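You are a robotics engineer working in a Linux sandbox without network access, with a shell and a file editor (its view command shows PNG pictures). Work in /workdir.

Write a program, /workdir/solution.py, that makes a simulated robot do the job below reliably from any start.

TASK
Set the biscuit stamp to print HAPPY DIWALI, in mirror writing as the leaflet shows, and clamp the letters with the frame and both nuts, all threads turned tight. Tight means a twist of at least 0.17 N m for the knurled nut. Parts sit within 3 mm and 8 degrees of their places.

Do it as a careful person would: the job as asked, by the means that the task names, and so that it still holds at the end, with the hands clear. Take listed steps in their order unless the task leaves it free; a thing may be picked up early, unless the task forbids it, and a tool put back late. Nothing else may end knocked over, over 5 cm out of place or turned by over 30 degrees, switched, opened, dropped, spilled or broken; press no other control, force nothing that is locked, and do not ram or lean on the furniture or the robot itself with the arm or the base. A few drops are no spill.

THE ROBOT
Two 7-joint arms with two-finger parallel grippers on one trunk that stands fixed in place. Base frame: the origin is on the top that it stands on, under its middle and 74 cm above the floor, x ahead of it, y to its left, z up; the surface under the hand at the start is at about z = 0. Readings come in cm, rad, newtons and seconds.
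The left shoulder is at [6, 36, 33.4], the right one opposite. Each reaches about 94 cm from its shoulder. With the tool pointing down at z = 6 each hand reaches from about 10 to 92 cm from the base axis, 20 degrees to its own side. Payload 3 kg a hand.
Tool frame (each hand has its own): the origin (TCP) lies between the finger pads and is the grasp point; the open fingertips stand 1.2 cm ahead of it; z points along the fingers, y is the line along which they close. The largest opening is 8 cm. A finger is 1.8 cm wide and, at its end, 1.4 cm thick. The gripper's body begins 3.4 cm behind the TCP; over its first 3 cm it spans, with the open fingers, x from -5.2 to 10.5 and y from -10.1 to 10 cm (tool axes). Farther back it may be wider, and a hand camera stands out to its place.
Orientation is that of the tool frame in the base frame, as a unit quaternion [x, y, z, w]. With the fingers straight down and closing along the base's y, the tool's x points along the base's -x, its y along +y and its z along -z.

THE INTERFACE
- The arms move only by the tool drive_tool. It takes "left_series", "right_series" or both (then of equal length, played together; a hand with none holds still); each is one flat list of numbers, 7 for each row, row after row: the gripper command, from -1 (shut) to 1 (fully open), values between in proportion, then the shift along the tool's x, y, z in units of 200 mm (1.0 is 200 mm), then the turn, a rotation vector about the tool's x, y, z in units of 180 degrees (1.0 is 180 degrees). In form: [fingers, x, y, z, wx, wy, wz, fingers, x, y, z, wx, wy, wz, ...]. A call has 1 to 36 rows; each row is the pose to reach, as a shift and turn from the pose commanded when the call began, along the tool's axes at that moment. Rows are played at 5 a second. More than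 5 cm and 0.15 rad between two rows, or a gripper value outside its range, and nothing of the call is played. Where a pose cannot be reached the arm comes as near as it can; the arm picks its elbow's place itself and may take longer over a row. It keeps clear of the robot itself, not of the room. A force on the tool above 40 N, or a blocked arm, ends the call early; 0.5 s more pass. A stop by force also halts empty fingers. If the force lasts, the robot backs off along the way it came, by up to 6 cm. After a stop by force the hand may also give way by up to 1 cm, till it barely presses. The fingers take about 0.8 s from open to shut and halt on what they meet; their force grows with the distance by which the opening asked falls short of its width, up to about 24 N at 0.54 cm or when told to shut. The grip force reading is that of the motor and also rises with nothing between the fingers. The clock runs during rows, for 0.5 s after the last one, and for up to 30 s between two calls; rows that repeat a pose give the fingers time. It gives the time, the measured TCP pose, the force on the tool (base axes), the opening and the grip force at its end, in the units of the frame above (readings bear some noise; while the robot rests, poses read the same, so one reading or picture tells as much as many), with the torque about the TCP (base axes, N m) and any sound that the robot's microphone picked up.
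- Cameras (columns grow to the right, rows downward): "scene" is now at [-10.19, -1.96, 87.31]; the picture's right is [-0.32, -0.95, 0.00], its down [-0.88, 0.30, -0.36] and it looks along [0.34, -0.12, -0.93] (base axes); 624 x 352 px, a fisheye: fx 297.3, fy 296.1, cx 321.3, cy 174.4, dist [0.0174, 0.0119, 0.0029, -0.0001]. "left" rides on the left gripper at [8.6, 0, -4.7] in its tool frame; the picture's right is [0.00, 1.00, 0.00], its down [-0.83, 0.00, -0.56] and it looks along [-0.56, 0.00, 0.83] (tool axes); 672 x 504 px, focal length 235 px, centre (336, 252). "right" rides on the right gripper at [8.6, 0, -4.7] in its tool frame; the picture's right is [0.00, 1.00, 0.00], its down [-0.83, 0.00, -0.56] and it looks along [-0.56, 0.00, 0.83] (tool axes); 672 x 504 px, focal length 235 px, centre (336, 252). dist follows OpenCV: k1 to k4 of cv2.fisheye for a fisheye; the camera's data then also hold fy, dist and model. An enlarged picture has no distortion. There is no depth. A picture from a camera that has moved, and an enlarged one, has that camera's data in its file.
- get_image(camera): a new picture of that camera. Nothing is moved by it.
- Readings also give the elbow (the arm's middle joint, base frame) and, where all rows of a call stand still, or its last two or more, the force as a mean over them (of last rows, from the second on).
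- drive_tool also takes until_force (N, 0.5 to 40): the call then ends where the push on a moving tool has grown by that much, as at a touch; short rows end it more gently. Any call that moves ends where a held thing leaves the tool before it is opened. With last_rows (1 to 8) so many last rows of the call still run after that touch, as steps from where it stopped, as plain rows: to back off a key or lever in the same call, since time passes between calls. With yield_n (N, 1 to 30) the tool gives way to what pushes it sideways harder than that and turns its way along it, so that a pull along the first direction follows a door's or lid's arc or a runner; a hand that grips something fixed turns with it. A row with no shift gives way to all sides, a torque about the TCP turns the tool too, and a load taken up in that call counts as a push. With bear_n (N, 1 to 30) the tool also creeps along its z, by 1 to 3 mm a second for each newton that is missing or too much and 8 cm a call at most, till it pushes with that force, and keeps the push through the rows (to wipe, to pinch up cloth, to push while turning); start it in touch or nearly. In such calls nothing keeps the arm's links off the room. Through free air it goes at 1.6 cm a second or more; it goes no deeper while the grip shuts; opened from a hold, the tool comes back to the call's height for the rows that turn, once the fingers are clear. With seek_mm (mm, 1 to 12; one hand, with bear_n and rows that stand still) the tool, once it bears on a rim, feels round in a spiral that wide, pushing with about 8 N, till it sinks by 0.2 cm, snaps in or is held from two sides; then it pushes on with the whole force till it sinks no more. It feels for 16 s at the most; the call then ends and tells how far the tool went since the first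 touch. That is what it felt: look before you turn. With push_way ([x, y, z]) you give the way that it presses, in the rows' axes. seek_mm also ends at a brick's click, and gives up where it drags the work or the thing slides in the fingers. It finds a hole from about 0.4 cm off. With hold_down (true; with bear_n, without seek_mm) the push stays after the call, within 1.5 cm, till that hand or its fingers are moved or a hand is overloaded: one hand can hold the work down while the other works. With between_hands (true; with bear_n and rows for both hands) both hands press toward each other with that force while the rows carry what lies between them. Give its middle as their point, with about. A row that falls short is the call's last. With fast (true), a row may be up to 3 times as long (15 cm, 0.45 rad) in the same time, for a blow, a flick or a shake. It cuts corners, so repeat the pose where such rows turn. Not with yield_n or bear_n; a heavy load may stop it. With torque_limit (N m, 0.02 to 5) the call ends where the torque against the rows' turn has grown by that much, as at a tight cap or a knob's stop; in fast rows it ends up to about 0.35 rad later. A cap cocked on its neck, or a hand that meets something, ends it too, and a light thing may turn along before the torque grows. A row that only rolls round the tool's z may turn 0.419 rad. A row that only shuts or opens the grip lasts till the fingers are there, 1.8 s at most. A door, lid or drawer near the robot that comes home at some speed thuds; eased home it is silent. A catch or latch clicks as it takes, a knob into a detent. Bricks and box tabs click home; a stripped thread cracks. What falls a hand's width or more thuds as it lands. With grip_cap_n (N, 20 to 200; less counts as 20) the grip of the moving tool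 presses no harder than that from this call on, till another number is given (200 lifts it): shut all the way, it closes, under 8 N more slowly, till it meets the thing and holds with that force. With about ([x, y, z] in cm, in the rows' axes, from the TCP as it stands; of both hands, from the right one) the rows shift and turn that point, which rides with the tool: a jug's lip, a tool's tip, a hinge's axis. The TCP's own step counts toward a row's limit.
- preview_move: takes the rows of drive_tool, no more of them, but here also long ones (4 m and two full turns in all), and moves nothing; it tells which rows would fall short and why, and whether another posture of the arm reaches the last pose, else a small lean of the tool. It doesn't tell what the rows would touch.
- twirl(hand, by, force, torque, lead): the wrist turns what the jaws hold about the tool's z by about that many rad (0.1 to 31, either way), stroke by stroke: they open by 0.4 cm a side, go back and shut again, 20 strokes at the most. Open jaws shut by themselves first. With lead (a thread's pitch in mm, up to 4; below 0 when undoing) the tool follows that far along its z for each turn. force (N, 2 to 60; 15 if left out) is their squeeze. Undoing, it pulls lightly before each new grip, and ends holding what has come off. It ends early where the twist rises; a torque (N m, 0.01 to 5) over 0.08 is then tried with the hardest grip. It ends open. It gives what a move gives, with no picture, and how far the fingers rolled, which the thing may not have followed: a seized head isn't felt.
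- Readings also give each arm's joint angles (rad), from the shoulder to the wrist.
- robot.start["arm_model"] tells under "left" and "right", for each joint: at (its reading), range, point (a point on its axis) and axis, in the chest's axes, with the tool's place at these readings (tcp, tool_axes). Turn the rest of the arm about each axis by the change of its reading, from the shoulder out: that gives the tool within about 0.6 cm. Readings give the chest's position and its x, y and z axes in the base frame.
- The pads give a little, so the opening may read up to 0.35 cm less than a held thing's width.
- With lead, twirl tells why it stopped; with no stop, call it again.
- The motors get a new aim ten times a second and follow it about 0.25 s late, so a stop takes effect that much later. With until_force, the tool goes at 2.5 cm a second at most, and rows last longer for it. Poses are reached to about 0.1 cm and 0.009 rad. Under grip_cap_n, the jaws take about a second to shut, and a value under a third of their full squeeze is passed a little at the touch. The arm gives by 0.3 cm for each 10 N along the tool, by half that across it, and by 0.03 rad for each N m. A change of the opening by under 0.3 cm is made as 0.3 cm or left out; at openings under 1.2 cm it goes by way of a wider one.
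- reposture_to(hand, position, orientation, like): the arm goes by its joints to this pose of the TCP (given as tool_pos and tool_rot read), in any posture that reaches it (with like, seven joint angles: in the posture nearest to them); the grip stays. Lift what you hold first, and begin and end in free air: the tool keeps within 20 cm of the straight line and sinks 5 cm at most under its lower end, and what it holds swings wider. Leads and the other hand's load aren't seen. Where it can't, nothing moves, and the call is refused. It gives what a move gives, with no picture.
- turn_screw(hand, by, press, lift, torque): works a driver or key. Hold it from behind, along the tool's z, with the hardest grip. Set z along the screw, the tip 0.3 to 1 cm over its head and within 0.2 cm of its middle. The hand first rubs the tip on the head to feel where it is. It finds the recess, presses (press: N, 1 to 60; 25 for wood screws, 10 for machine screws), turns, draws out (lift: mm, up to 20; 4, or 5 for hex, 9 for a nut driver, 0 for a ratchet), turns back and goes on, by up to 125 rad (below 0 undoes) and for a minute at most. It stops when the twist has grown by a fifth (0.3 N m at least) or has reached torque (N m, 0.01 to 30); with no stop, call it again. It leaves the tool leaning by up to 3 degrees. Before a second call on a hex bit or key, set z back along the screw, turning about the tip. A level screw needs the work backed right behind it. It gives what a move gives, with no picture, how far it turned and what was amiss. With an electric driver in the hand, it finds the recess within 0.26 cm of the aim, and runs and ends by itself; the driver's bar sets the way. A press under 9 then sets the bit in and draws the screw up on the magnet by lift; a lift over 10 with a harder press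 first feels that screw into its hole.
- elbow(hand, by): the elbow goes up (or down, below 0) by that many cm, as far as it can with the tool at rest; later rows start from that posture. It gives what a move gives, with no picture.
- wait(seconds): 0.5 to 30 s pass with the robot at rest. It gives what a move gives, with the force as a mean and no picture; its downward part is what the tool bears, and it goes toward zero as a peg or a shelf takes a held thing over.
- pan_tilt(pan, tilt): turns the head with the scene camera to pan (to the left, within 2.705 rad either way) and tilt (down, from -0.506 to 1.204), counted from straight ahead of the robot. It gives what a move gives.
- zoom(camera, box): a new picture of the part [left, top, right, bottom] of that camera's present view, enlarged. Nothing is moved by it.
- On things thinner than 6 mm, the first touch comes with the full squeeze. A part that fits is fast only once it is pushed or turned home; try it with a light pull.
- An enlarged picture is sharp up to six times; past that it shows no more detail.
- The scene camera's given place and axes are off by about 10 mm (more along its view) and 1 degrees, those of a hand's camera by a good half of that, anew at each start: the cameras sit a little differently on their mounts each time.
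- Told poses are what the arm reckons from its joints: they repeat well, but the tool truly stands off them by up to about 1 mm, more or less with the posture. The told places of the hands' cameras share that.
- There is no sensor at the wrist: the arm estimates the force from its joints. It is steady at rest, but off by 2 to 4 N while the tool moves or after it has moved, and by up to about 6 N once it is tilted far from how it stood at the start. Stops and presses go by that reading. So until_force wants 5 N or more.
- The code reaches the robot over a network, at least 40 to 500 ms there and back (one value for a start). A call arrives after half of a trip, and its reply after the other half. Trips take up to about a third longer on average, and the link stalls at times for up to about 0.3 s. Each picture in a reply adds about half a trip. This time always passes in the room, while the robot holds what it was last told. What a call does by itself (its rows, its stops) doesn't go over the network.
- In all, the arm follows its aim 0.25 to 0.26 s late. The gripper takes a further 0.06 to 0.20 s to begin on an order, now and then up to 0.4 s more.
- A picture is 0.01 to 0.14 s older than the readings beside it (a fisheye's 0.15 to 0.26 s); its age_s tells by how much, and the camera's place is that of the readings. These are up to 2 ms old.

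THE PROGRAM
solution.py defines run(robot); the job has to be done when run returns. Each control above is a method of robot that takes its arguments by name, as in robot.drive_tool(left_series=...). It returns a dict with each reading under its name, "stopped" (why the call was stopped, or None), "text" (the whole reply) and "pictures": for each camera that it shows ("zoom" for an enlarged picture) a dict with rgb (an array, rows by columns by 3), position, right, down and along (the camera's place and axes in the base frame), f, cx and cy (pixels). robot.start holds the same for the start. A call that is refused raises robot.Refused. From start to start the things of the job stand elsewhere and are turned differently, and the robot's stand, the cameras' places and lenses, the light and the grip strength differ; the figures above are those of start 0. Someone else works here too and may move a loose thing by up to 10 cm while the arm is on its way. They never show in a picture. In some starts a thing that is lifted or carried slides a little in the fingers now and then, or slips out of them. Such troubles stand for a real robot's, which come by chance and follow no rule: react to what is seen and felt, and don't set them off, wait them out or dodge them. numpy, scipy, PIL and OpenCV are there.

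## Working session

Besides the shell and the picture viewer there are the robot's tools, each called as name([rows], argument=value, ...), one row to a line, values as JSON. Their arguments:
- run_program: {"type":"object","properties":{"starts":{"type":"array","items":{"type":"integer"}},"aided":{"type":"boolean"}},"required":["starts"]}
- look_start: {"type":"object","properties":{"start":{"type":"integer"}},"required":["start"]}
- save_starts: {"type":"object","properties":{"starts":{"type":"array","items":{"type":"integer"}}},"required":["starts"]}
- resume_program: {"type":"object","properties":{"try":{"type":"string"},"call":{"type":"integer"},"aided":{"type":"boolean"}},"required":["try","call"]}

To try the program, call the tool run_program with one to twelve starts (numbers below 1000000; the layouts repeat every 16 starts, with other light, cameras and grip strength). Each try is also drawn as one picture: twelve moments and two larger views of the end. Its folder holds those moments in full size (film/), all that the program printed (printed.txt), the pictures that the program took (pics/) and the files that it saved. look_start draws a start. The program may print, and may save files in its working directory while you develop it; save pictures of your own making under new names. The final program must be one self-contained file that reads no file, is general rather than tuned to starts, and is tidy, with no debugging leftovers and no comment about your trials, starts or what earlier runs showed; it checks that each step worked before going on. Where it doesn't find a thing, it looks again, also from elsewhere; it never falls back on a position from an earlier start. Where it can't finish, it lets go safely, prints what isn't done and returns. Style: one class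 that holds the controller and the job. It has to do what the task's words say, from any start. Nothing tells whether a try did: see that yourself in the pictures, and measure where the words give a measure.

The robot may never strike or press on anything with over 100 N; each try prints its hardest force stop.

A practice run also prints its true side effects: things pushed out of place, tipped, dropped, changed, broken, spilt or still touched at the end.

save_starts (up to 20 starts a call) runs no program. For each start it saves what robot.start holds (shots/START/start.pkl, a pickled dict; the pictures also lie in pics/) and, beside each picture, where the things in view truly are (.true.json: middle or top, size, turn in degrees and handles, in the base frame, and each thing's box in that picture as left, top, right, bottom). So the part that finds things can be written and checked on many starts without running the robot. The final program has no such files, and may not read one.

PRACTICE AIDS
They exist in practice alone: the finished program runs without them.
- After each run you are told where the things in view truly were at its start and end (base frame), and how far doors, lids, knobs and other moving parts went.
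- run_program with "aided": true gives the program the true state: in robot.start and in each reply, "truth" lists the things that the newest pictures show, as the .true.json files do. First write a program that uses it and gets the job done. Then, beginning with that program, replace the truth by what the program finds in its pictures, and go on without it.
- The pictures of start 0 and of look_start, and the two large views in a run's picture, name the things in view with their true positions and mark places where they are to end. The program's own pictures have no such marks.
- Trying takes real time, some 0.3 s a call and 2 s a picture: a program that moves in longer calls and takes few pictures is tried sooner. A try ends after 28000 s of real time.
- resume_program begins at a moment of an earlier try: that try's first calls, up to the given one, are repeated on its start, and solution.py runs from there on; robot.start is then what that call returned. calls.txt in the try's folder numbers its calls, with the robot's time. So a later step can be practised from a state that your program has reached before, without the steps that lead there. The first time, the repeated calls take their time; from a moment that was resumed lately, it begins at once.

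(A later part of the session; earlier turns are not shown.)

```bash
cd /workdir; cat dev/src/a_geometry.py dev/src/b_robot.py dev/src/c_parts.py
```

```text
"""Sets a biscuit stamp to print HAPPY DIWALI and clamps it with its frame and two nuts.

Lengths are in cm, angles in rad. A pose is a 4 x 4 matrix. A part is a convex prism,
given by its lower and its upper ring of corners.
"""
from functools import lru_cache, partial
from heapq import heappop, heappush, merge
from itertools import product
from types import SimpleNamespace as Record

import cv2
import numpy as np
from scipy.spatial.transform import Rotation

DEG = np.pi / 180
HANDS = ("left", "right")


def note(*what):
    pass


# ---------------------------------------------------------------- geometry

def pose(at=(0, 0, 0), turn=(0, 0, 0)):
    out = np.eye(4)
    out[:3, :3] = cv2.Rodrigues(np.asarray(turn, float))[0]
    out[:3, 3] = at
    return out


def level(x, y, z=0.0, yaw=0.0):
    return pose((x, y, z), (0, 0, yaw))


def inverse(place):
    out = np.eye(4)
    out[:3, :3] = place[:3, :3].T
    out[:3, 3] = -place[:3, :3].T @ place[:3, 3]
    return out


def carry(place, points):
    return np.asarray(points, float) @ place[:3, :3].T + place[:3, 3]


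def raised(place, height):
    return pose((0, 0, height)) @ place


def yaw_of(place):
    return np.arctan2(place[1, 0], place[0, 0])


def tilt_of(place):
    return np.arccos(np.clip(place[2, 2], -1, 1))


def turn_between(one, other):
    return Rotation.from_matrix(one[:3, :3].T @ other[:3, :3]).as_rotvec()


def apart(one, other):
    """Distance and angle between two poses."""
    return np.linalg.norm(one[:3, 3] - other[:3, 3]), np.linalg.norm(turn_between(one, other))


def alike(one, other, distance, angle):
    return (np.linalg.norm(one[:3, 3] - other[:3, 3]) < distance
            and np.linalg.norm(turn_between(one, other)) < angle)


def fingers_down(yaw, pitch=0.0):
    """A tool that points down with its camera toward yaw; a positive pitch lifts the camera."""
    return level(0, 0, 0, yaw) @ pose(turn=(np.pi, 0, 0)) @ pose(turn=(0, pitch, 0))


def prism(outline, low, high):
    return np.stack([np.c_[outline, np.full(len(outline), z)] for z in (low, high)])


def slab(half_x, half_y, low, high, x=0.0, y=0.0):
    corners = np.array([(-1, -1), (1, -1), (1, 1), (-1, 1)]) * (half_x, half_y) + (x, y)
    return prism(corners, low, high)


def disc(radius, low, high, x=0.0, y=0.0, sides=24):
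    angles = np.arange(sides) * 2 * np.pi / sides
    return prism(np.c_[x + radius * np.cos(angles), y + radius * np.sin(angles)], low, high)


def skin(part, step):
    """Points spread over the faces of a four-sided part."""
    corners = part[:, [[0, 1], [3, 2]]]
    sides = corners[1, 0, 0], corners[0, 1, 0], corners[0, 0, 1]
    ticks = [np.linspace(0, 1, int(np.linalg.norm(side - part[0, 0]) / step) + 2) for side in sides]
    grid = np.array([p for p in product(*ticks) if min(p) == 0 or max(p) == 1])
    return np.einsum("ni,nj,nk,ijkl->nl", *np.stack([1 - grid.T, grid.T], 2), corners)


def boxes(place, parts, rounding=0.0):
    """Obstacles, one row each: middle, axes, half sizes, the radius of the edges, and whether
    it is round about its z."""
    low = np.array([part.min((0, 1)) for part in parts])
    high = np.array([part.max((0, 1)) for part in parts])
    return np.c_[carry(place, (low + high) / 2), np.tile(place[:3, :3].ravel(), (len(parts), 1)),
                 np.maximum((high - low) / 2 - rounding, 0), np.full(len(parts), rounding),
                 [len(part[0]) > 4 for part in parts]]


def ball_boxes(balls):
    return np.c_[balls[:, :3], np.tile(np.eye(3).ravel(), (len(balls), 1)),
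                 np.zeros((len(balls), 3)), balls[:, 3], np.zeros(len(balls))]


def gap(balls, obstacles, enough=3.0):
    """Room between each set of balls (..., n, xyzr) and the obstacles, up to enough."""
    flat = balls.reshape(-1, 4)
    room = np.full(len(flat), float(enough))
    axes = obstacles[:, 3:12].reshape(-1, 3, 3)
    extent = np.einsum("nij,nj->ni", abs(axes), obstacles[:, 12:15]) + obstacles[:, 15:16] + enough
    low, high = flat[:, :3] - flat[:, 3:], flat[:, :3] + flat[:, 3:]
    near = ((obstacles[:, :3] + extent > low.min(0)) & (obstacles[:, :3] - extent < high.max(0)))
    for k in np.flatnonzero(near.all(1)):
        offset = abs((flat[:, :3] - obstacles[k, :3]) @ axes[k])
        if obstacles[k, 16]:
            offset[:, :2] = np.hypot(offset[:, :1], offset[:, 1:2]) * (1, 0)
        beyond = offset - obstacles[k, 12:15]
        outside = np.maximum(beyond, 0)
        distance = np.sqrt(np.einsum("ij,ij->i", outside, outside))
        inside = distance == 0
        distance[inside] = beyond[inside].max(1)
        room = np.minimum(room, distance - obstacles[k, 15] - flat[:, 3])
    return room.reshape(balls.shape[:-1]).min(-1)


def with_radius(points, radius):
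    return np.c_[points, np.full(len(points), radius)]


def carry_balls(place, balls):
    return np.c_[carry(place, balls[:, :3]), balls[:, 3]]


def cheapest(plans):
    return min(filter(None, plans), key=lambda plan: plan.cost, default=None)


def among(item, items):
    return any(item is other for other in items)


# ---------------------------------------------------------------- the robot's build

UPPER_ARM = np.array([8.25, 0, 31.6])
FOREARM = np.array([-8.25, 0, 38.4])
WRIST = np.array([-8.8, 0, 20.7])
FINGERTIP = 1.2
FINGER_HALF_WIDTH = 0.9
HAND_CAMERA = pose((8.6, 0, -4.7), (0, -34.1 * DEG, 0)) @ level(0, 0, 0, 90 * DEG)
HAND_PICTURE = np.array([672, 504])
HAND_FOCUS = 235

# Balls (x, y, z, radius) that cover the links: shoulder, upper arm, both halves of the
# forearm, wrist and flange.
LINK_BALLS = [np.array(balls, float) for balls in (
    [(0, -7, 0, 6.5), (0, 7, 0, 6.5), (0, 0, 0, 6.5), (0, -2.5, -7, 6.3), (0, 0, -14, 6)],
    [(0, 0, 8, 6.5), (0, 0, 14, 6), (0, 0, 20, 6), (3, 1.5, 26, 6.3), (8.25, -5.3, 31.6, 6.3),
     (8.25, 5.3, 31.6, 6.3), (8.25, 0, 31.6, 6.3)],
    [(-5, -1.5, 5.5, 6.3), (-8.25, 0, 11, 6), (-8.25, 0, 16, 5.8)],
    [(0, 3.5, -19, 4.5), (0, 7, -14, 3.5), (0, 8.5, -9.5, 3.5), (0, 8.5, -5, 4), (0, 8, 0, 5.2),
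     (0, 4, 0, 5.2)],
    [(0, 0, 0, 5.5), (-4.4, 0, 0, 5), (-8.8, 0, -3.5, 5), (-8.8, 0, 2, 4.8)],
    [(0, 0, -13, 4.7), (0, -6, -12.5, 3), (0, 6, -12.5, 3)])]
ARM_POST = [disc(7, -7, 19)]
ARM_FOOT = [slab(8, 9.5, -2, 3, x=-7.5), slab(6, 6.5, 0, 12, x=-8)]
MAST = [slab(2.2, 2.2, 0, 45, x=-1), slab(9, 5, 40, 95, x=-7), slab(8.5, 3, 9.3, 11.7, x=-1.5)]
MAST_FOOT = [slab(5, 5, -5, 10)]
CAMERA_MOUNT = prism(np.array([(2, -2.4), (10.2, -2.4), (10.2, 2.4), (2, 2.4)]), -7.5, -3.6)
CAMERA_MOUNT[1, 1:3, ::2] = 9.7, -5.5
HAND_BODY = [slab(2.2, 10.1, -5.5, -3.6), slab(3.2, 10.2, -10, -5.5), CAMERA_MOUNT,
             slab(0.95, 3, -8.5, -4.85, x=-3.95)]

# The robot lets no hand come nearer than this to the posts of its arms.
KEEP_OUT = [disc(9.72, 3.0, 16, 6.56, side * 35.38) for side in (1, -1)]


def finger_parts(opening):
    parts = []
    for side in (1, -1):
        shank = slab(1.0, 0.7, -3.6, -0.9, y=side * (opening / 2 + 1.0))
        shank[0, :, 1] += side * 1.0
        parts += [slab(FINGER_HALF_WIDTH, 0.7, -0.9, FINGERTIP, y=side * (opening / 2 + 0.7)),
                  shank]
    return parts


BODY_BALLS = with_radius(np.vstack([skin(part, 1.8) for part in HAND_BODY]), 0.4)
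FINGER_BALLS = with_radius(np.vstack([skin(part, step) for part, step in
                                      zip(finger_parts(0)[:2], (0.4, 1.1))]), 0.0)


def hand_balls(opening):
    finger = FINGER_BALLS + (0, opening / 2, 0, 0)
    return np.vstack([finger, finger * (1, -1, 1, 1), BODY_BALLS])


def rough_hand_balls(opening):
    y = opening / 2
    return np.array([(0, k * 3.5, -6.8, 3.7) for k in range(-2, 3)] + [
        (5.5, 0, -5.5, 2.8), (8.4, 0, -5.5, 3.0), (-3.5, 0, -6.5, 2.5), (0, y + 0.7, 0.1, 1.4),
        (0, -y - 0.7, 0.1, 1.4), (0, y + 1.5, -2.3, 1.3), (0, -y - 1.5, -2.3, 1.3)])


def spin(axis, angles):
    """Rotation matrices about y (axis 1) or z (axis 2)."""
    i, j = (axis + 1) % 3, (axis + 2) % 3
    out = np.zeros(np.shape(angles) + (3, 3))
    out[..., axis, axis] = 1
    out[..., i, i] = out[..., j, j] = np.cos(angles)
    out[..., j, i] = np.sin(angles)
    out[..., i, j] = -out[..., j, i]
    return out


def link_frames(arm, joints):
    """Axes and origin of each link in LINK_BALLS, for rows of joint angles."""
    q = (np.atleast_2d(joints) * arm.signs).T
    turret = spin(2, q[0])
    upper = turret @ spin(1, q[1]) @ spin(2, q[2])
    fore = upper @ spin(1, q[3])
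    roll = fore @ spin(2, q[4])
    bend = roll @ spin(1, q[5])
    shoulder = np.tile(arm.shoulder, (q.shape[1], 1))
    elbow = shoulder + upper @ UPPER_ARM
    wrist = elbow + fore @ FOREARM
    return [(turret, shoulder), (upper, shoulder), (fore, elbow), (roll, wrist), (bend, wrist),
            (bend @ spin(2, q[6]), wrist + bend @ WRIST)]


def riding(frame, balls):
    axes, origin = frame
    points = balls[:, :3] @ axes.transpose(0, 2, 1) + origin[:, None]
    return np.concatenate([points, np.broadcast_to(balls[:, 3:], points.shape[:2] + (1,))], 2)


def arm_balls(arm, frames, links=range(6)):
    return np.concatenate([riding(frames[k], LINK_BALLS[k] * (1, arm.signs[0], 1, 1))
                           for k in links], 1)


def solve_arm(arm, tool):
    """Joint angles that put the tool there, for a sweep of the last joint."""
    q7 = np.arange(*arm.limits[6], 0.04) * arm.signs[6]
    bend = tool[:3, :3] @ spin(2, -q7)
    span = np.einsum("nji,nj->ni", bend, tool[:3, 3] - bend @ WRIST - arm.shoulder)
    upper, fore = np.linalg.norm(UPPER_ARM), np.linalg.norm(FOREARM)
    straight = np.arctan2(UPPER_ARM[0], UPPER_ARM[2]) - np.arctan2(FOREARM[0], FOREARM[2])
    stretch = ((span ** 2).sum(1) - upper ** 2 - fore ** 2) / (2 * upper * fore)
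    with np.errstate(invalid="ignore"):
        q4 = straight + np.arccos(stretch)
        along = spin(1, -q4) @ UPPER_ARM + FOREARM
        swing = np.arccos(along[:, 2] / np.hypot(span[:, 0], span[:, 2]))
    found = []
    for side in (1, -1):
        q6 = np.arctan2(-span[:, 0], span[:, 2]) + side * swing
        seen = np.einsum("nij,nj->ni", spin(1, q6), span) * np.sign(along[:, :1])
        q5 = np.arctan2(-seen[:, 1], seen[:, 0])
        m = bend @ spin(1, -q6) @ spin(2, -q5) @ spin(1, -q4)
        for s in (1, -1):
            found.append(np.c_[np.arctan2(s * m[:, 1, 2], s * m[:, 0, 2]),
                               s * np.arccos(np.clip(m[:, 2, 2], -1, 1)),
                               np.arctan2(s * m[:, 2, 1], -s * m[:, 2, 0]), q4, q5, q6, q7])
    joints = np.vstack(found) * arm.signs
    joints = joints[np.isfinite(joints).all(1)]
    joints = (joints - arm.limits[:, 0]) % (2 * np.pi) + arm.limits[:, 0]
    return joints[limit_room(arm, joints) > 0.03]


def limit_room(arm, joints):
    return np.minimum(joints - arm.limits[:, 0], arm.limits[:, 1] - joints).min(-1)


def tool_of(arm, joints):
    axes, origin = link_frames(arm, joints)[-1]
    out = pose(origin[0])
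    out[:3, :3] = axes[0]
    return out


def awkwardness(arm, joints):
    """Low for a posture with the elbow up and every joint well inside its range."""
    tight = np.maximum(0.35 - limit_room(arm, joints), 0)
    bent_back = np.maximum(0.1 - joints[..., 5], 0)
    return 0.25 * (joints[..., 2] ** 2 + joints[..., 4] ** 2) + 25 * tight ** 2 + 5 * bent_back


# ---------------------------------------------------------------- the things of the job

BLOCK_TOP = 2.4
POCKET_FLOOR = 1.8
STUD_TIP = 3.7
STUD_SPACING = 14.4
NUT_START = 3.4
NUT_HOME = 2.8
THREAD = 0.1
TILE_TOP = 2.4
TRAY_FLOOR = 0.4
LOOKING_HEIGHT = 4.9

# Where each part belongs in the block's frame, in the leaflet's order. A part's origin is the
# middle of its underside. A nut's stroke runs between the yaws that keep the fingers off the tiles.
TILE_SEATS = [Record(kind="tile", letter=letter,
                     place=level(((len(word) - 1) / 2 - k) * 1.76, row, POCKET_FLOOR))
              for word, row in (("HAPPY", 2.2), ("DIWALI", -2.2)) for k, letter in enumerate(word)]
FRAME_SEAT = Record(kind="frame", letter=None, place=level(0, 0, BLOCK_TOP))
NUT_SEATS = [Record(kind="nut", letter=None, place=level(side * STUD_SPACING / 2, 0, NUT_START),
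                    outward=np.arctan2(0, side), stroke=np.array(yaws) * DEG)
             for side, yaws in ((1, (42, -18)), (-1, (198, 138)))]

# How far above its seat a part begins to be guided, and the shifts to try when it catches there,
# along and across the finger pads.
ENTRY = {"tile": BLOCK_TOP - POCKET_FLOOR, "frame": 1.5, "nut": STUD_TIP - NUT_START}
SEARCH_OFFSETS = [[(0, 0), (0.09, 0), (-0.09, 0)],
                  [(0, 0.08), (0, -0.08), (0.18, 0), (-0.18, 0)],
                  [(0.1, 0.1), (-0.1, 0.1), (-0.1, -0.1), (0.1, -0.1), (0.28, 0), (-0.28, 0)]]

# How far the hand may lean to take a part, in degrees. The steep leans only serve to move a part
# out of a tight spot.
PITCHES = (0, 10, -10, 20, 30, 40)
STEEP_PITCHES = (-20, -30, -34, -38, 46, 49, 52, 55, 57)

# Openings: how much the fingers open to let go, and how wide they stand on and off a nut.
RELEASE = 0.7
NUT_HELD = 2.15
NUT_CLEAR = 3.05

# Twists on a nut in N m, and the share of one that the block's friction on the table takes up.
TIGHT = 0.19
AMPLE = 0.36
TABLE_DRAG = 0.08

# The mirrored letters, as the middle lines of their strokes.
STROKES = {
    "A": [[(-.49, -.6), (0, .6), (.49, -.6)], [(-.33, -.21), (.33, -.21)]],
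    "D": [[(.4, -.6), (.4, .6), (-.08, .6), (-.45, .3), (-.45, -.3), (-.08, -.6), (.4, -.6)]],
    "E": [[(-.42, .6), (.39, .6), (.39, -.6), (-.42, -.6)], [(.39, 0), (-.3, 0)]],
    "H": [[(-.41, -.6), (-.41, .6)], [(.41, -.6), (.41, .6)], [(-.41, 0), (.41, 0)]],
    "I": [[(0, -.6), (0, .6)]],
    "L": [[(.39, .6), (.39, -.6), (-.42, -.6)]],
    "P": [[(.4, -.6), (.4, .6), (-.14, .6), (-.43, .42), (-.43, .1), (-.14, -.08), (.4, -.08)]],
    "T": [[(-.48, .6), (.48, .6)], [(0, .6), (0, -.6)]],
    "W": [[(-.54, .6), (-.29, -.6), (0, .25), (.29, -.6), (.54, .6)]],
    "Y": [[(-.47, .6), (0, 0), (.47, .6)], [(0, 0), (0, -.6)]]}


def ridge(start, end):
    """One raised stroke of a letter."""
    heading = np.arctan2(end[1] - start[1], end[0] - start[0])
    angles = heading + np.pi * np.r_[1.5:2.6:1 / 3, 0.5:1.6:1 / 3]
    ring = 0.105 * np.c_[np.cos(angles), np.sin(angles)]
    return prism(ring + np.repeat([end, start], 4, 0), 2.13, 2.43)


def outline_model(parts, colour, step, facing=False):
    """Points along the edges of the parts; the colour channel is higher inside than outside."""
    points, along = [], []
    for low, high in parts:
        for a, b in zip(np.r_[low, high, low],
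                        np.r_[np.roll(low, 1, 0), np.roll(high, 1, 0), high]):
            length = np.linalg.norm(b - a)
            count = max(round(length / step), int(length > 0.05))
            points += [a + (b - a) * (k + 0.5) / count for k in range(count)]
            along += [(b - a) / max(length, 0.05)] * count
    return Record(parts=parts, colour=colour, facing=facing, points=np.array(points),
                  along=np.array(along))


def tray_walls(half_x):
    return ([slab(half_x, 0.2, 0, 1.4, y=side * 11.3) for side in (1, -1)]
            + [slab(0.2, 11.5, 0, 1.4, x=side * (half_x - 0.2)) for side in (1, -1)]
            + [slab(half_x, 11.5, -1, TRAY_FLOOR)])


SOLIDS = {
    "tile": [slab(0.75, 1.2, 0.05, 0.58), slab(0.75, 0.95, 0.58, 2.1),
             slab(0.55, 0.72, 2.1, TILE_TOP)],
    "nut": [disc(1.25, 0, 1.05)],
    "frame": [slab(6.2, 1.14, 0, 0.4), slab(1.55, 0.44, 0.4, 1.4)] + [
        part for side in (1, -1) for part in (slab(6.2, 0.47, 0, 0.4, y=side * 3.73),
                                              slab(0.425, 4.2, 0, 0.4, x=side * 5.775),
                                              slab(1.3, 1.5, 0, 0.4, x=side * 7.3))]}
OUTSIDES = {
    "tile": with_radius(np.vstack([skin(part, 1.0) for part in SOLIDS["tile"][:2]]), 0.0),
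    "nut": with_radius(disc(1.25, 0, 1.05, sides=10).reshape(-1, 3), 0.0),
    "frame": with_radius(np.vstack([skin(part, 2.0)[::2] for part in SOLIDS["frame"]]), 0.0)}
TABLE = slab(150, 150, -50, 0)
BLOCK_SOLIDS = [slab(8.8, 4.6, 0, BLOCK_TOP)] + [
    slab(0.3, 0.3, BLOCK_TOP, STUD_TIP, x=seat.place[0, 3]) for seat in NUT_SEATS]
RAILS = [slab(0.45, 4.7, 0, 1.6, x=side * 3.05, y=5.65) for side in (1, -1)]
TRAYS = [Record(half=(half_x, 11.5), solids=tray_walls(half_x) + extras,
                outline=outline_model([slab(half_x - 0.1, 11.4, 1.3, 1.4)], "red", 0.4))
         for half_x, extras in ((9.25, []), (10.75, RAILS))]
LEAF = slab(21, 0.3, 0, 28.2)
LEAVES = [pose((0, side * 9.65, 0), (side * 20 * DEG, 0, 0)) for side in (1, -1)]
LEAFLET_PARTS = [carry(leaf, LEAF) for leaf in LEAVES]

RAIL_OUTLINE = outline_model(RAILS, "any", 0.4)
LEAFLET_OUTLINE = outline_model([carry(LEAVES[1], slab(21, 0.02, 0, 28.2))], "red", 1.0)
BLOCK_OUTLINE = outline_model(BLOCK_SOLIDS[:1], "yellow", 0.25)
ROUGH_BLOCK_OUTLINE = outline_model(BLOCK_SOLIDS[:1], "wood", 0.5)
POCKET_OUTLINE = outline_model([slab(0.805, 1.24, BLOCK_TOP, BLOCK_TOP, *seat.place[:2, 3])
                                for seat in TILE_SEATS], "dark", 0.4, facing=True)
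STAMP_OUTLINES = [BLOCK_OUTLINE, POCKET_OUTLINE]
OUTLINES = {"tile": [outline_model(SOLIDS["tile"][:2], "any", 0.15)],
            "nut": [outline_model([disc(1.235, 0, 1.05)], "brass", 0.3),
                    outline_model([disc(0.3, 1.05, 1.05, sides=12)], "dark", 0.3)],
            "frame": [outline_model(SOLIDS["frame"], "teal", 0.3)]}
HELD_NUT = [outline_model([disc(1.233, 1.02, 1.02, sides=48)], "brass", 0.15),
            outline_model([disc(0.33, 1.02, 1.02)], "any", 0.08), OUTLINES["nut"][0]]
LETTERS = {letter: outline_model([ridge(a, b) for line in lines for a, b in zip(line, line[1:])],
                                 "red", 0.12) for letter, lines in STROKES.items()}

# The turns in which a part can come to rest, each with the degrees of yaw that look different.
RESTS = {"tile": [((0, 0, 0), 180), ((0, 90 * DEG, 0), 360), ((99 * DEG, 0, 0), 360),
                  ((np.pi, 0, 0), 180)],
         "nut": [((0, 0, 0), 10), ((90 * DEG, 0, 0), 360)]}


def outlines_of(thing):
    return OUTLINES[thing.kind] + ([LETTERS[thing.letter]] if thing.letter else [])


def corners_of(kind, place):
    return carry(place, np.vstack([part.reshape(-1, 3) for part in SOLIDS[kind]]))


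def lowest(kind, place):
    return corners_of(kind, place)[:, 2].min()


def middle_of(thing):
    corners = corners_of(thing.kind, thing.place)
    return (corners.min(0) + corners.max(0)) / 2


def same_thing(one, other):
    """Whether two sightings are too near to each other to be of two parts."""
    frames = [one.kind, other.kind].count("frame")
    return np.linalg.norm((middle_of(one) - middle_of(other))[:2]) < (1.35, 0, 20)[frames]


def name_of(thing):
    return f"{thing.letter or ''} {thing.kind}".strip()


def pinch(yaw, pitch, height):
    """A tool over the origin with the lowest edge of its fingertips at that height."""
    lift = FINGER_HALF_WIDTH * abs(np.sin(pitch)) + 0.5 * np.cos(pitch)
    return raised(fingers_down(yaw, pitch), height + lift) @ pose((0, 0, 0.5 - FINGERTIP))


def ways_to_upright(kind, square):
    """Heights for the fingertips, and the hand's ways to a standing part: yaw, pitch, shift along
    and across the pads, and cost. With a shift across, the closing fingers sweep the part out."""
    tile = kind == "tile"
    step, heights = {"tile": (180, (0.85, 1.15, 1.5)) if square else (10, (0.85, 1.15, 1.5, 1.75)),
                     "nut": (10, (0.2, 0.58)), "frame": (180 if square else 90, (0.6,))}[kind]
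    pitches = PITCHES if square else PITCHES + STEEP_PITCHES
    shifts = (-0.25, 0.25) if square and tile else (0,)
    ways = [(yaw + 90 * (kind == "frame"), pitch, shift, 0,
             abs(pitch) / 20 + (tile and yaw % 90 > 0))
            for yaw, pitch, shift in product(range(0, 360, step), pitches, shifts)]
    steep = [way for way in ways if way[1] in STEEP_PITCHES]
    ways += [(yaw, pitch, -np.sign(pitch) * (0.45 if tile else 0.2), 0, cost + 0.7)
             for yaw, pitch, _, _, cost in steep]
    return heights, ways + [(yaw, pitch, 0, aside, cost + 0.8) for yaw, pitch, _, _, cost in steep
                            for aside in (-2.2, 2.2) if kind != "frame"]


def ways_to_fallen(kind):
    """The same for a fallen part. Taken aslant from its top end, it can be stood up."""
    shift = -0.5 if kind == "tile" else 0.0
    return (0.2, 0.6, 0.95), [(180, 45, shift, 0, 0), (180, 38, shift, 0, 0.5)] + [
        (yaw, pitch, 0, 0, 8 + abs(pitch) / 20)
        for yaw, pitch in product(range(0, 360, 15), PITCHES + STEEP_PITCHES)]


def grip_on(thing, stand, yaw, pitch, shift, aside, height, play):
    """A grip, given about the level pose of the part's stand, and the stops on the way to it."""
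    heading = level(0, 0, 0, yaw * DEG)
    tool = heading @ level(shift, 0) @ pinch(0, pitch * DEG, height)
    corners = corners_of(thing.kind, inverse(stand) @ thing.place)
    width = 2 * abs(corners[corners[:, 2] > height] @ tool[:3, 1]).max()
    round_about = thing.kind == "nut" and tilt_of(thing.place) < 30 * DEG
    held = inverse(stand @ tool) @ (thing.place @ heading if round_about else thing.place)
    tool = stand @ tool @ pose((0, aside, 0))
    above = raised(tool @ pose((0, 0, -3)), 0.4) if pitch > 45 else raised(tool, 2.5)
    return Record(thing=thing, tool=tool, held=held, width=width,
                  opening=min(width + play + 2 * abs(aside), 8),
                  stops=[above @ pose((0, 0, -3.5)), above, tool])


def grips_on(thing, square):
    """Grips on a part, best first: square to it, as its seat needs, or any that will move it."""
    if tilt_of(thing.place) < 30 * DEG:
        stand = thing.place
        heights, ways = ways_to_upright(thing.kind, square)
    elif square:
        return
    else:
        heading = thing.place[:2, 2 if abs(thing.place[2, 2]) < 0.8 else 0]
        stand = level(*middle_of(thing)[:2], lowest(thing.kind, thing.place),
                      np.arctan2(heading[1], heading[0]))
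        heights, ways = ways_to_fallen(thing.kind)
    for cost, *way in sorted((cost + 1.5 * (height - heights[0] + 1 - play), *way, height, play)
                             for (*way, cost), height, play in product(ways, heights, (1.0, 0.55))):
        yield Record(**vars(grip_on(thing, stand, *way)), cost=cost)


def seatings(seat):
    """The poses, in the block's frame, in which a part may go to its seat."""
    turns = [0, np.pi] if seat.letter in (None, "H", "I") else [0]
    start = seat.stroke.mean() if seat.kind == "nut" else 0
    return [seat.place @ level(0, 0, 0, start + turn) for turn in turns]
```

```bash
cd /workdir; cat dev/src/e_motion.py
```

```text
# ---------------------------------------------------------------- the robot at work

class Stamper:
    """The controller and the job. A step that goes wrong raises RuntimeError."""

    def __init__(self, robot):
        self.robot = robot
        self.readings = robot.start
        self.arms = []
        for name in HANDS:
            model = robot.start["arm_model"][name]
            arm = Record(name=name, limits=np.array(model["range"]), load=None, opening=8.0,
                         shoulder=np.add(model["point"][1], robot.start["chest position"]),
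                         signs=np.resize([np.sign(model["axis"][0][2]), 1], 7), parked=False)
            arm.aim = self.tool(arm)
            self.arms.append(arm)
        self.mounts = {name: np.eye(4) for name in (*HANDS, "scene")}
        self.tints = {}
        self.calibrated = self.inspected = False
        self.block = self.leaflet = None
        self.trays, self.things, self.seated, self.tight = [], [], [], []
        self.walls = np.array([[0, -52], [68, 52]], float)
        self.cloths = []
        self.bare, self.unseen, self.lost_at = None, [], None
        self.last_plan, self.failed_plans = None, []

    # ------------------------------------------------------------ readings

    def read(self, arm, what):
        return np.array(self.readings[f"{arm.name}_{what}"], float)

    def tool(self, arm):
        return pose(self.read(arm, "tool_pos"),
                    Rotation.from_quat(self.read(arm, "tool_rot")).as_rotvec())

    def joints(self, arm):
        return self.read(arm, "joint angles")

    def width(self, arm):
        return float(self.read(arm, "gripper_width"))

    def other(self, arm):
        return self.arms[arm is self.arms[0]]

    # ------------------------------------------------------------ short moves

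    def drive(self, arm, rows, **options):
        """Plays (opening, pose) rows and tells whether the call was stopped."""
        series = []
        for opening, goal in rows:
            series += [opening / 4 - 1, *(inverse(arm.aim) @ goal)[:3, 3] / 20,
                       *turn_between(arm.aim, goal) / np.pi]
        self.readings = self.robot.drive_tool(
            **{f"{arm.name}_series": [float(value) for value in series]}, **options)
        arm.opening, arm.aim = rows[-1]
        arm.parked = False
        stopped = self.readings["stopped"]
        distance, angle = apart(arm.aim, self.tool(arm))
        if stopped or distance > 0.6 or angle > 0.05:
            arm.aim = self.tool(arm)
            if not stopped:
                raise RuntimeError(f"the {arm.name} hand fell short of its aim")
        self.check_load(arm)
        return bool(stopped)

    def check_load(self, arm):
        if arm.load and self.width(arm) < 0.3:
            name, arm.load, self.lost_at = name_of(arm.load), None, self.tool(arm)[:3, 3]
            raise RuntimeError(f"the {name} slipped out of the {arm.name} hand")

    @staticmethod
    def line(arm, goal, opening, step):
        distance, angle = apart(arm.aim, goal)
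        count = int(min(max(distance / step, angle / 0.1), 32)) + 1
        shift, turn = goal[:3, 3] - arm.aim[:3, 3], turn_between(arm.aim, goal)
        opening = arm.opening if opening is None else opening
        return [(opening, pose(shift * k / count) @ arm.aim @ pose(turn=turn * k / count))
                for k in range(1, count + 1)]

    def move(self, arm, goal, opening=None, step=1.5, rest=1):
        rows = self.line(arm, goal, opening, step)
        if self.drive(arm, rows + rows[-1:] * rest):
            raise RuntimeError(f"the {arm.name} hand was stopped: {self.readings['stopped']}")

    def feel(self, arm, goal, step=0.45, force=7.0, near=0.15):
        """Goes toward the goal and tells whether it met something before it was near. The force
        reading is rough while the arm moves, so a touch counts only once it repeats."""
        left = np.inf
        while self.drive(arm, self.line(arm, goal, None, step), until_force=force):
            before, left = left, apart(self.tool(arm), goal)[0]
            note("stop", left, self.read(arm, "force"), self.readings["stopped"][:60])
            if left < near or left > before - 0.1:
                return left >= near
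        return False

    def set_fingers(self, arm, opening):
        self.drive(arm, [(opening, arm.aim)])

    def true_up(self, arm, goal):
        """The aim that brings the tool to the goal, given how it now misses its aim."""
        miss = arm.aim[:3, 3] - self.tool(arm)[:3, 3]
        return pose(miss) @ goal @ pose(turn=turn_between(self.tool(arm), arm.aim))

    # ------------------------------------------------------------ obstacles

    def body_balls(self, arm, joints=None):
        frames = link_frames(arm, self.joints(arm) if joints is None else joints)
        hand = riding(frames[-1], rough_hand_balls(arm.opening))
        return np.vstack([*arm_balls(arm, frames), *hand])

    def tall_obstacles(self):
        (_, right), (front, left) = self.walls
        found = [boxes(np.eye(4), [slab(50, 150, 0, 150, x=front + 50),
                                   slab(150, 50, 0, 150, y=right - 50),
                                   slab(150, 50, 0, 150, y=left + 50), TABLE]),
                 boxes(np.eye(4), MAST, 1), boxes(np.eye(4), MAST_FOOT, 4.5), *self.cloths]
        if self.leaflet is not None:
            found += [boxes(self.leaflet @ leaf, [LEAF]) for leaf in LEAVES]
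        return np.vstack(found)

    def low_obstacles(self, without=()):
        found = [boxes(level(*arm.shoulder[:2]), parts, rounding) for arm in self.arms
                 for parts, rounding in ((ARM_POST, 7), (ARM_FOOT, 2))]
        found.append(boxes(np.eye(4), KEEP_OUT))
        found += [boxes(tray.place, tray.solids) for tray in self.trays]
        if self.block is not None:
            found.append(boxes(self.block, BLOCK_SOLIDS))
        for thing in self.things:
            if not among(thing, without):
                found.append(boxes(thing.place, SOLIDS[thing.kind]))
        found += [boxes(self.block @ seat.place, SOLIDS[seat.kind]) for seat in self.seated]
        return np.vstack(found)

    def obstacles(self, without=()):
        return np.vstack([self.tall_obstacles(), self.low_obstacles(without)])

    @staticmethod
    def room_for_hand(tools, opening, obstacles):
        balls = hand_balls(opening)
        return gap(np.array([carry_balls(tool, balls) for tool in tools]), obstacles, 1.5)

    @staticmethod
    def room_for_arm(arm, joints, obstacles, beside, opening=None):
        """Room around the links in each posture; with an opening, around the hand as well."""
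        frames = link_frames(arm, joints)
        hand = rough_hand_balls(opening or 3.0)
        if arm.load and opening is not None:
            hand = np.vstack([hand, carry_balls(arm.load.held, OUTSIDES[arm.load.kind])])
        hand = riding(frames[-1], hand)
        links = arm_balls(arm, frames, range(1, 6))
        whole = np.concatenate([links, hand], 1)
        room = np.minimum(gap(links if opening is None else whole, obstacles),
                          gap(whole, ball_boxes(beside)))
        outer = np.concatenate([arm_balls(arm, frames, (3,)) - (0, 0, 0, 1.5),
                                arm_balls(arm, frames, (4, 5)), hand], 1)[:, :, None]
        inner = arm_balls(arm, frames, (0, 1))[:, None]
        own = np.linalg.norm((outer - inner)[..., :3], axis=3) - (outer + inner)[..., 3]
        return np.minimum(room, own.min((1, 2)) - 3)

    # ------------------------------------------------------------ long moves

    def posture(self, arm, stops, obstacles, beside=None):
        """The best postures in which the tool can go through these poses, or None."""
        if beside is None:
            beside = self.body_balls(self.other(arm), self.other(arm).rest)
        chain, cost = [], 0.03 * max(-stops[0][1, 3] * np.sign(arm.shoulder[1]), 0)
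        cost += 1.5 * sum(plan.arm is arm and alike(plan.stops[0], stops[0], 2, 0.3)
                          for plan in self.failed_plans)
        for stop in stops:
            joints = solve_arm(arm, stop)
            if not len(joints):
                return None
            if not chain:
                chain.append(joints[np.argsort(awkwardness(arm, joints))[:160:2]])
                cost += 0.08 * abs(chain[0] - self.joints(arm)).sum(1)
            else:
                roll = turn_between(tool_of(arm, chain[-1][0]), stop)[2] * arm.signs[6]
                rolled = chain[-1] + np.eye(7)[6] * roll
                steps = abs(rolled[:, None] - joints) * (0.3, 1, 0.3, 1, 1, 1, 2)
                chain.append(joints[steps.sum(2).argmin(1)])
                cost += np.where(steps.max(2).min(1) < 0.45, 0, np.inf)
            room = self.room_for_arm(arm, chain[-1], obstacles, beside)
            elbow = link_frames(arm, chain[-1])[2][1][:, 1]
            to_wall = np.minimum(elbow - self.walls[0, 1], self.walls[1, 1] - elbow)
            cramped = 0.3 * (3 - room) + 0.1 * np.maximum(22 - to_wall, 0)
            cost += np.where(room > 1.0, awkwardness(arm, chain[-1]) + cramped, np.inf) / len(stops)
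            if not np.isfinite(cost).any():
                return None
        best = cost.argmin()
        return Record(arm=arm, stops=stops, joints=np.array(chain)[:, best], cost=cost[best])

    @staticmethod
    def leg_is_free(arm, one, two, room_in):
        """Whether a straight line of the joints is clear, or near its ends as clear as they are."""
        share = np.linspace(0, 1, 8 + int(abs(two - one).max() * 14))[:, None]
        joints = one + share * (two - one)
        path = link_frames(arm, joints)[-1][1]
        if (np.linalg.norm(path - path[0] - share * (path[-1] - path[0]), axis=1).max() > 17
                or path[:, 2].min() < min(path[0, 2], path[-1, 2]) - 4):
            return False
        room = room_in(joints)
        needed = np.min([room[end] - 0.2 + 0.25 * np.linalg.norm(path - path[end], axis=1)
                         for end in (0, -1)], 0)
        return (room >= np.minimum(needed, 1.8)).all()

    @staticmethod
    def way_over(nodes, is_free):
        """The shortest way from the first of these postures to the second, or None."""
        fringe, reached = [(0.0, 0.0, [0])], set()
        while fringe:
            _, cost, path = heappop(fringe)
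            last = path[-1]
            if last in reached or last and not is_free(path[-2], last):
                continue
            if last == 1:
                return [nodes[k] for k in path[1:]]
            reached.add(last)
            for k in set(range(len(nodes))) - reached:
                far = cost + 1 + abs(nodes[k] - nodes[last]).max()
                heappush(fringe, (far + abs(nodes[k] - nodes[1]).max(), far, path + [k]))
        return None

    def route(self, arm, goal, refused):
        """Postures to pass on the way to the goal, from a growing, random road map."""
        room_in = partial(self.room_for_arm, arm, obstacles=self.obstacles(),
                          beside=self.body_balls(self.other(arm)), opening=self.width(arm))
        nodes, chance = [self.joints(arm), goal], np.random.default_rng(len(refused))

        @lru_cache(maxsize=None)
        def is_free(one, two):
            return ((tuple(nodes[one].round(1)), tuple(nodes[two])) not in refused
                    and self.leg_is_free(arm, nodes[one], nodes[two], room_in))

        for spread in np.linspace(2, 16, 18):
            way = self.way_over(nodes, is_free)
            if way:
                return way
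            for one, two in product((nodes[0], goal), (nodes[0], goal) * 2 + (arm.rest,) * 2):
                guess = one + chance.random() * (two - one)
                shift = chance.normal((0, 0, 7), (spread, spread, 4))
                joints = solve_arm(arm, pose(shift) @ tool_of(arm, guess))
                unfit = abs(joints - guess).sum(1) + awkwardness(arm, joints)
                joints = joints[np.argsort(unfit)[:1]]
                if spread > 4:
                    joints = np.vstack([joints, guess + chance.normal(0, spread / 30, (2, 7))])
                nodes += [node for node in joints
                          if limit_room(arm, node) > 0.05 and room_in(node)[0] > 1.8]
        raise RuntimeError(f"no free way for the {arm.name} arm")

    def follow(self, arm, one, two, insist):
        """Goes along a straight line of the joints and tells whether that worked. The robot won't
        swing as near to its body as it will drive, so a refused stretch is halved, then driven."""
        tool = tool_of(arm, two)
        try:
            self.readings = self.robot.reposture_to(
                hand=arm.name, position=tool[:3, 3].tolist(), like=two.tolist(),
                orientation=Rotation.from_matrix(tool[:3, :3]).as_quat().tolist())
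        except self.robot.Refused:
            if not insist:
                return False
            if abs(two - one).max() > 0.2:
                half = (one + two) / 2
                return self.follow(arm, one, half, True) and self.follow(arm, half, two, True)
            self.move(arm, tool, rest=0)
            note("driven", self.joints(arm) - two)
            return abs(self.joints(arm) - two).max() < 0.4
        arm.aim, arm.parked = self.tool(arm) if self.readings["stopped"] else tool, False
        self.check_load(arm)
        if self.readings["stopped"]:
            raise RuntimeError(f"the {arm.name} arm was stopped: {self.readings['stopped']}")
        return True

    def swing(self, arm, goal):
        refused = set()
        for _ in range(6):
            for joints in self.route(arm, goal, refused):
                start = self.joints(arm)
                if not self.follow(arm, start, joints, insist=bool(refused)):
                    refused.add((tuple(start.round(1)), tuple(joints)))
                    break
            else:
                return
        raise RuntimeError(f"the {arm.name} arm can't get there")

    def park(self, arm):
        if not arm.parked:
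            self.swing(arm, arm.rest)
            arm.parked = True

    def travel(self, plan):
        """Brings the planned arm to its first stop, with the other arm out of the way."""
        self.park(self.other(plan.arm))
        self.last_plan = plan
        self.swing(plan.arm, plan.joints[0])

    def rise(self):
        """Takes both hands straight up and back, before anything is known of the table."""
        for arm in self.arms:
            rest = level(42, arm.shoulder[1], 50) @ fingers_down(np.pi)
            joints = solve_arm(arm, rest)
            arm.rest = joints[awkwardness(arm, joints).argmin()]
            self.move(arm, raised(arm.aim, max(38 - arm.aim[2, 3], 0)), step=4, rest=0)
            self.move(arm, level(40 - arm.aim[0, 3], 0) @ arm.aim, step=4, rest=0)
        for arm in self.arms:
            self.park(arm)
```

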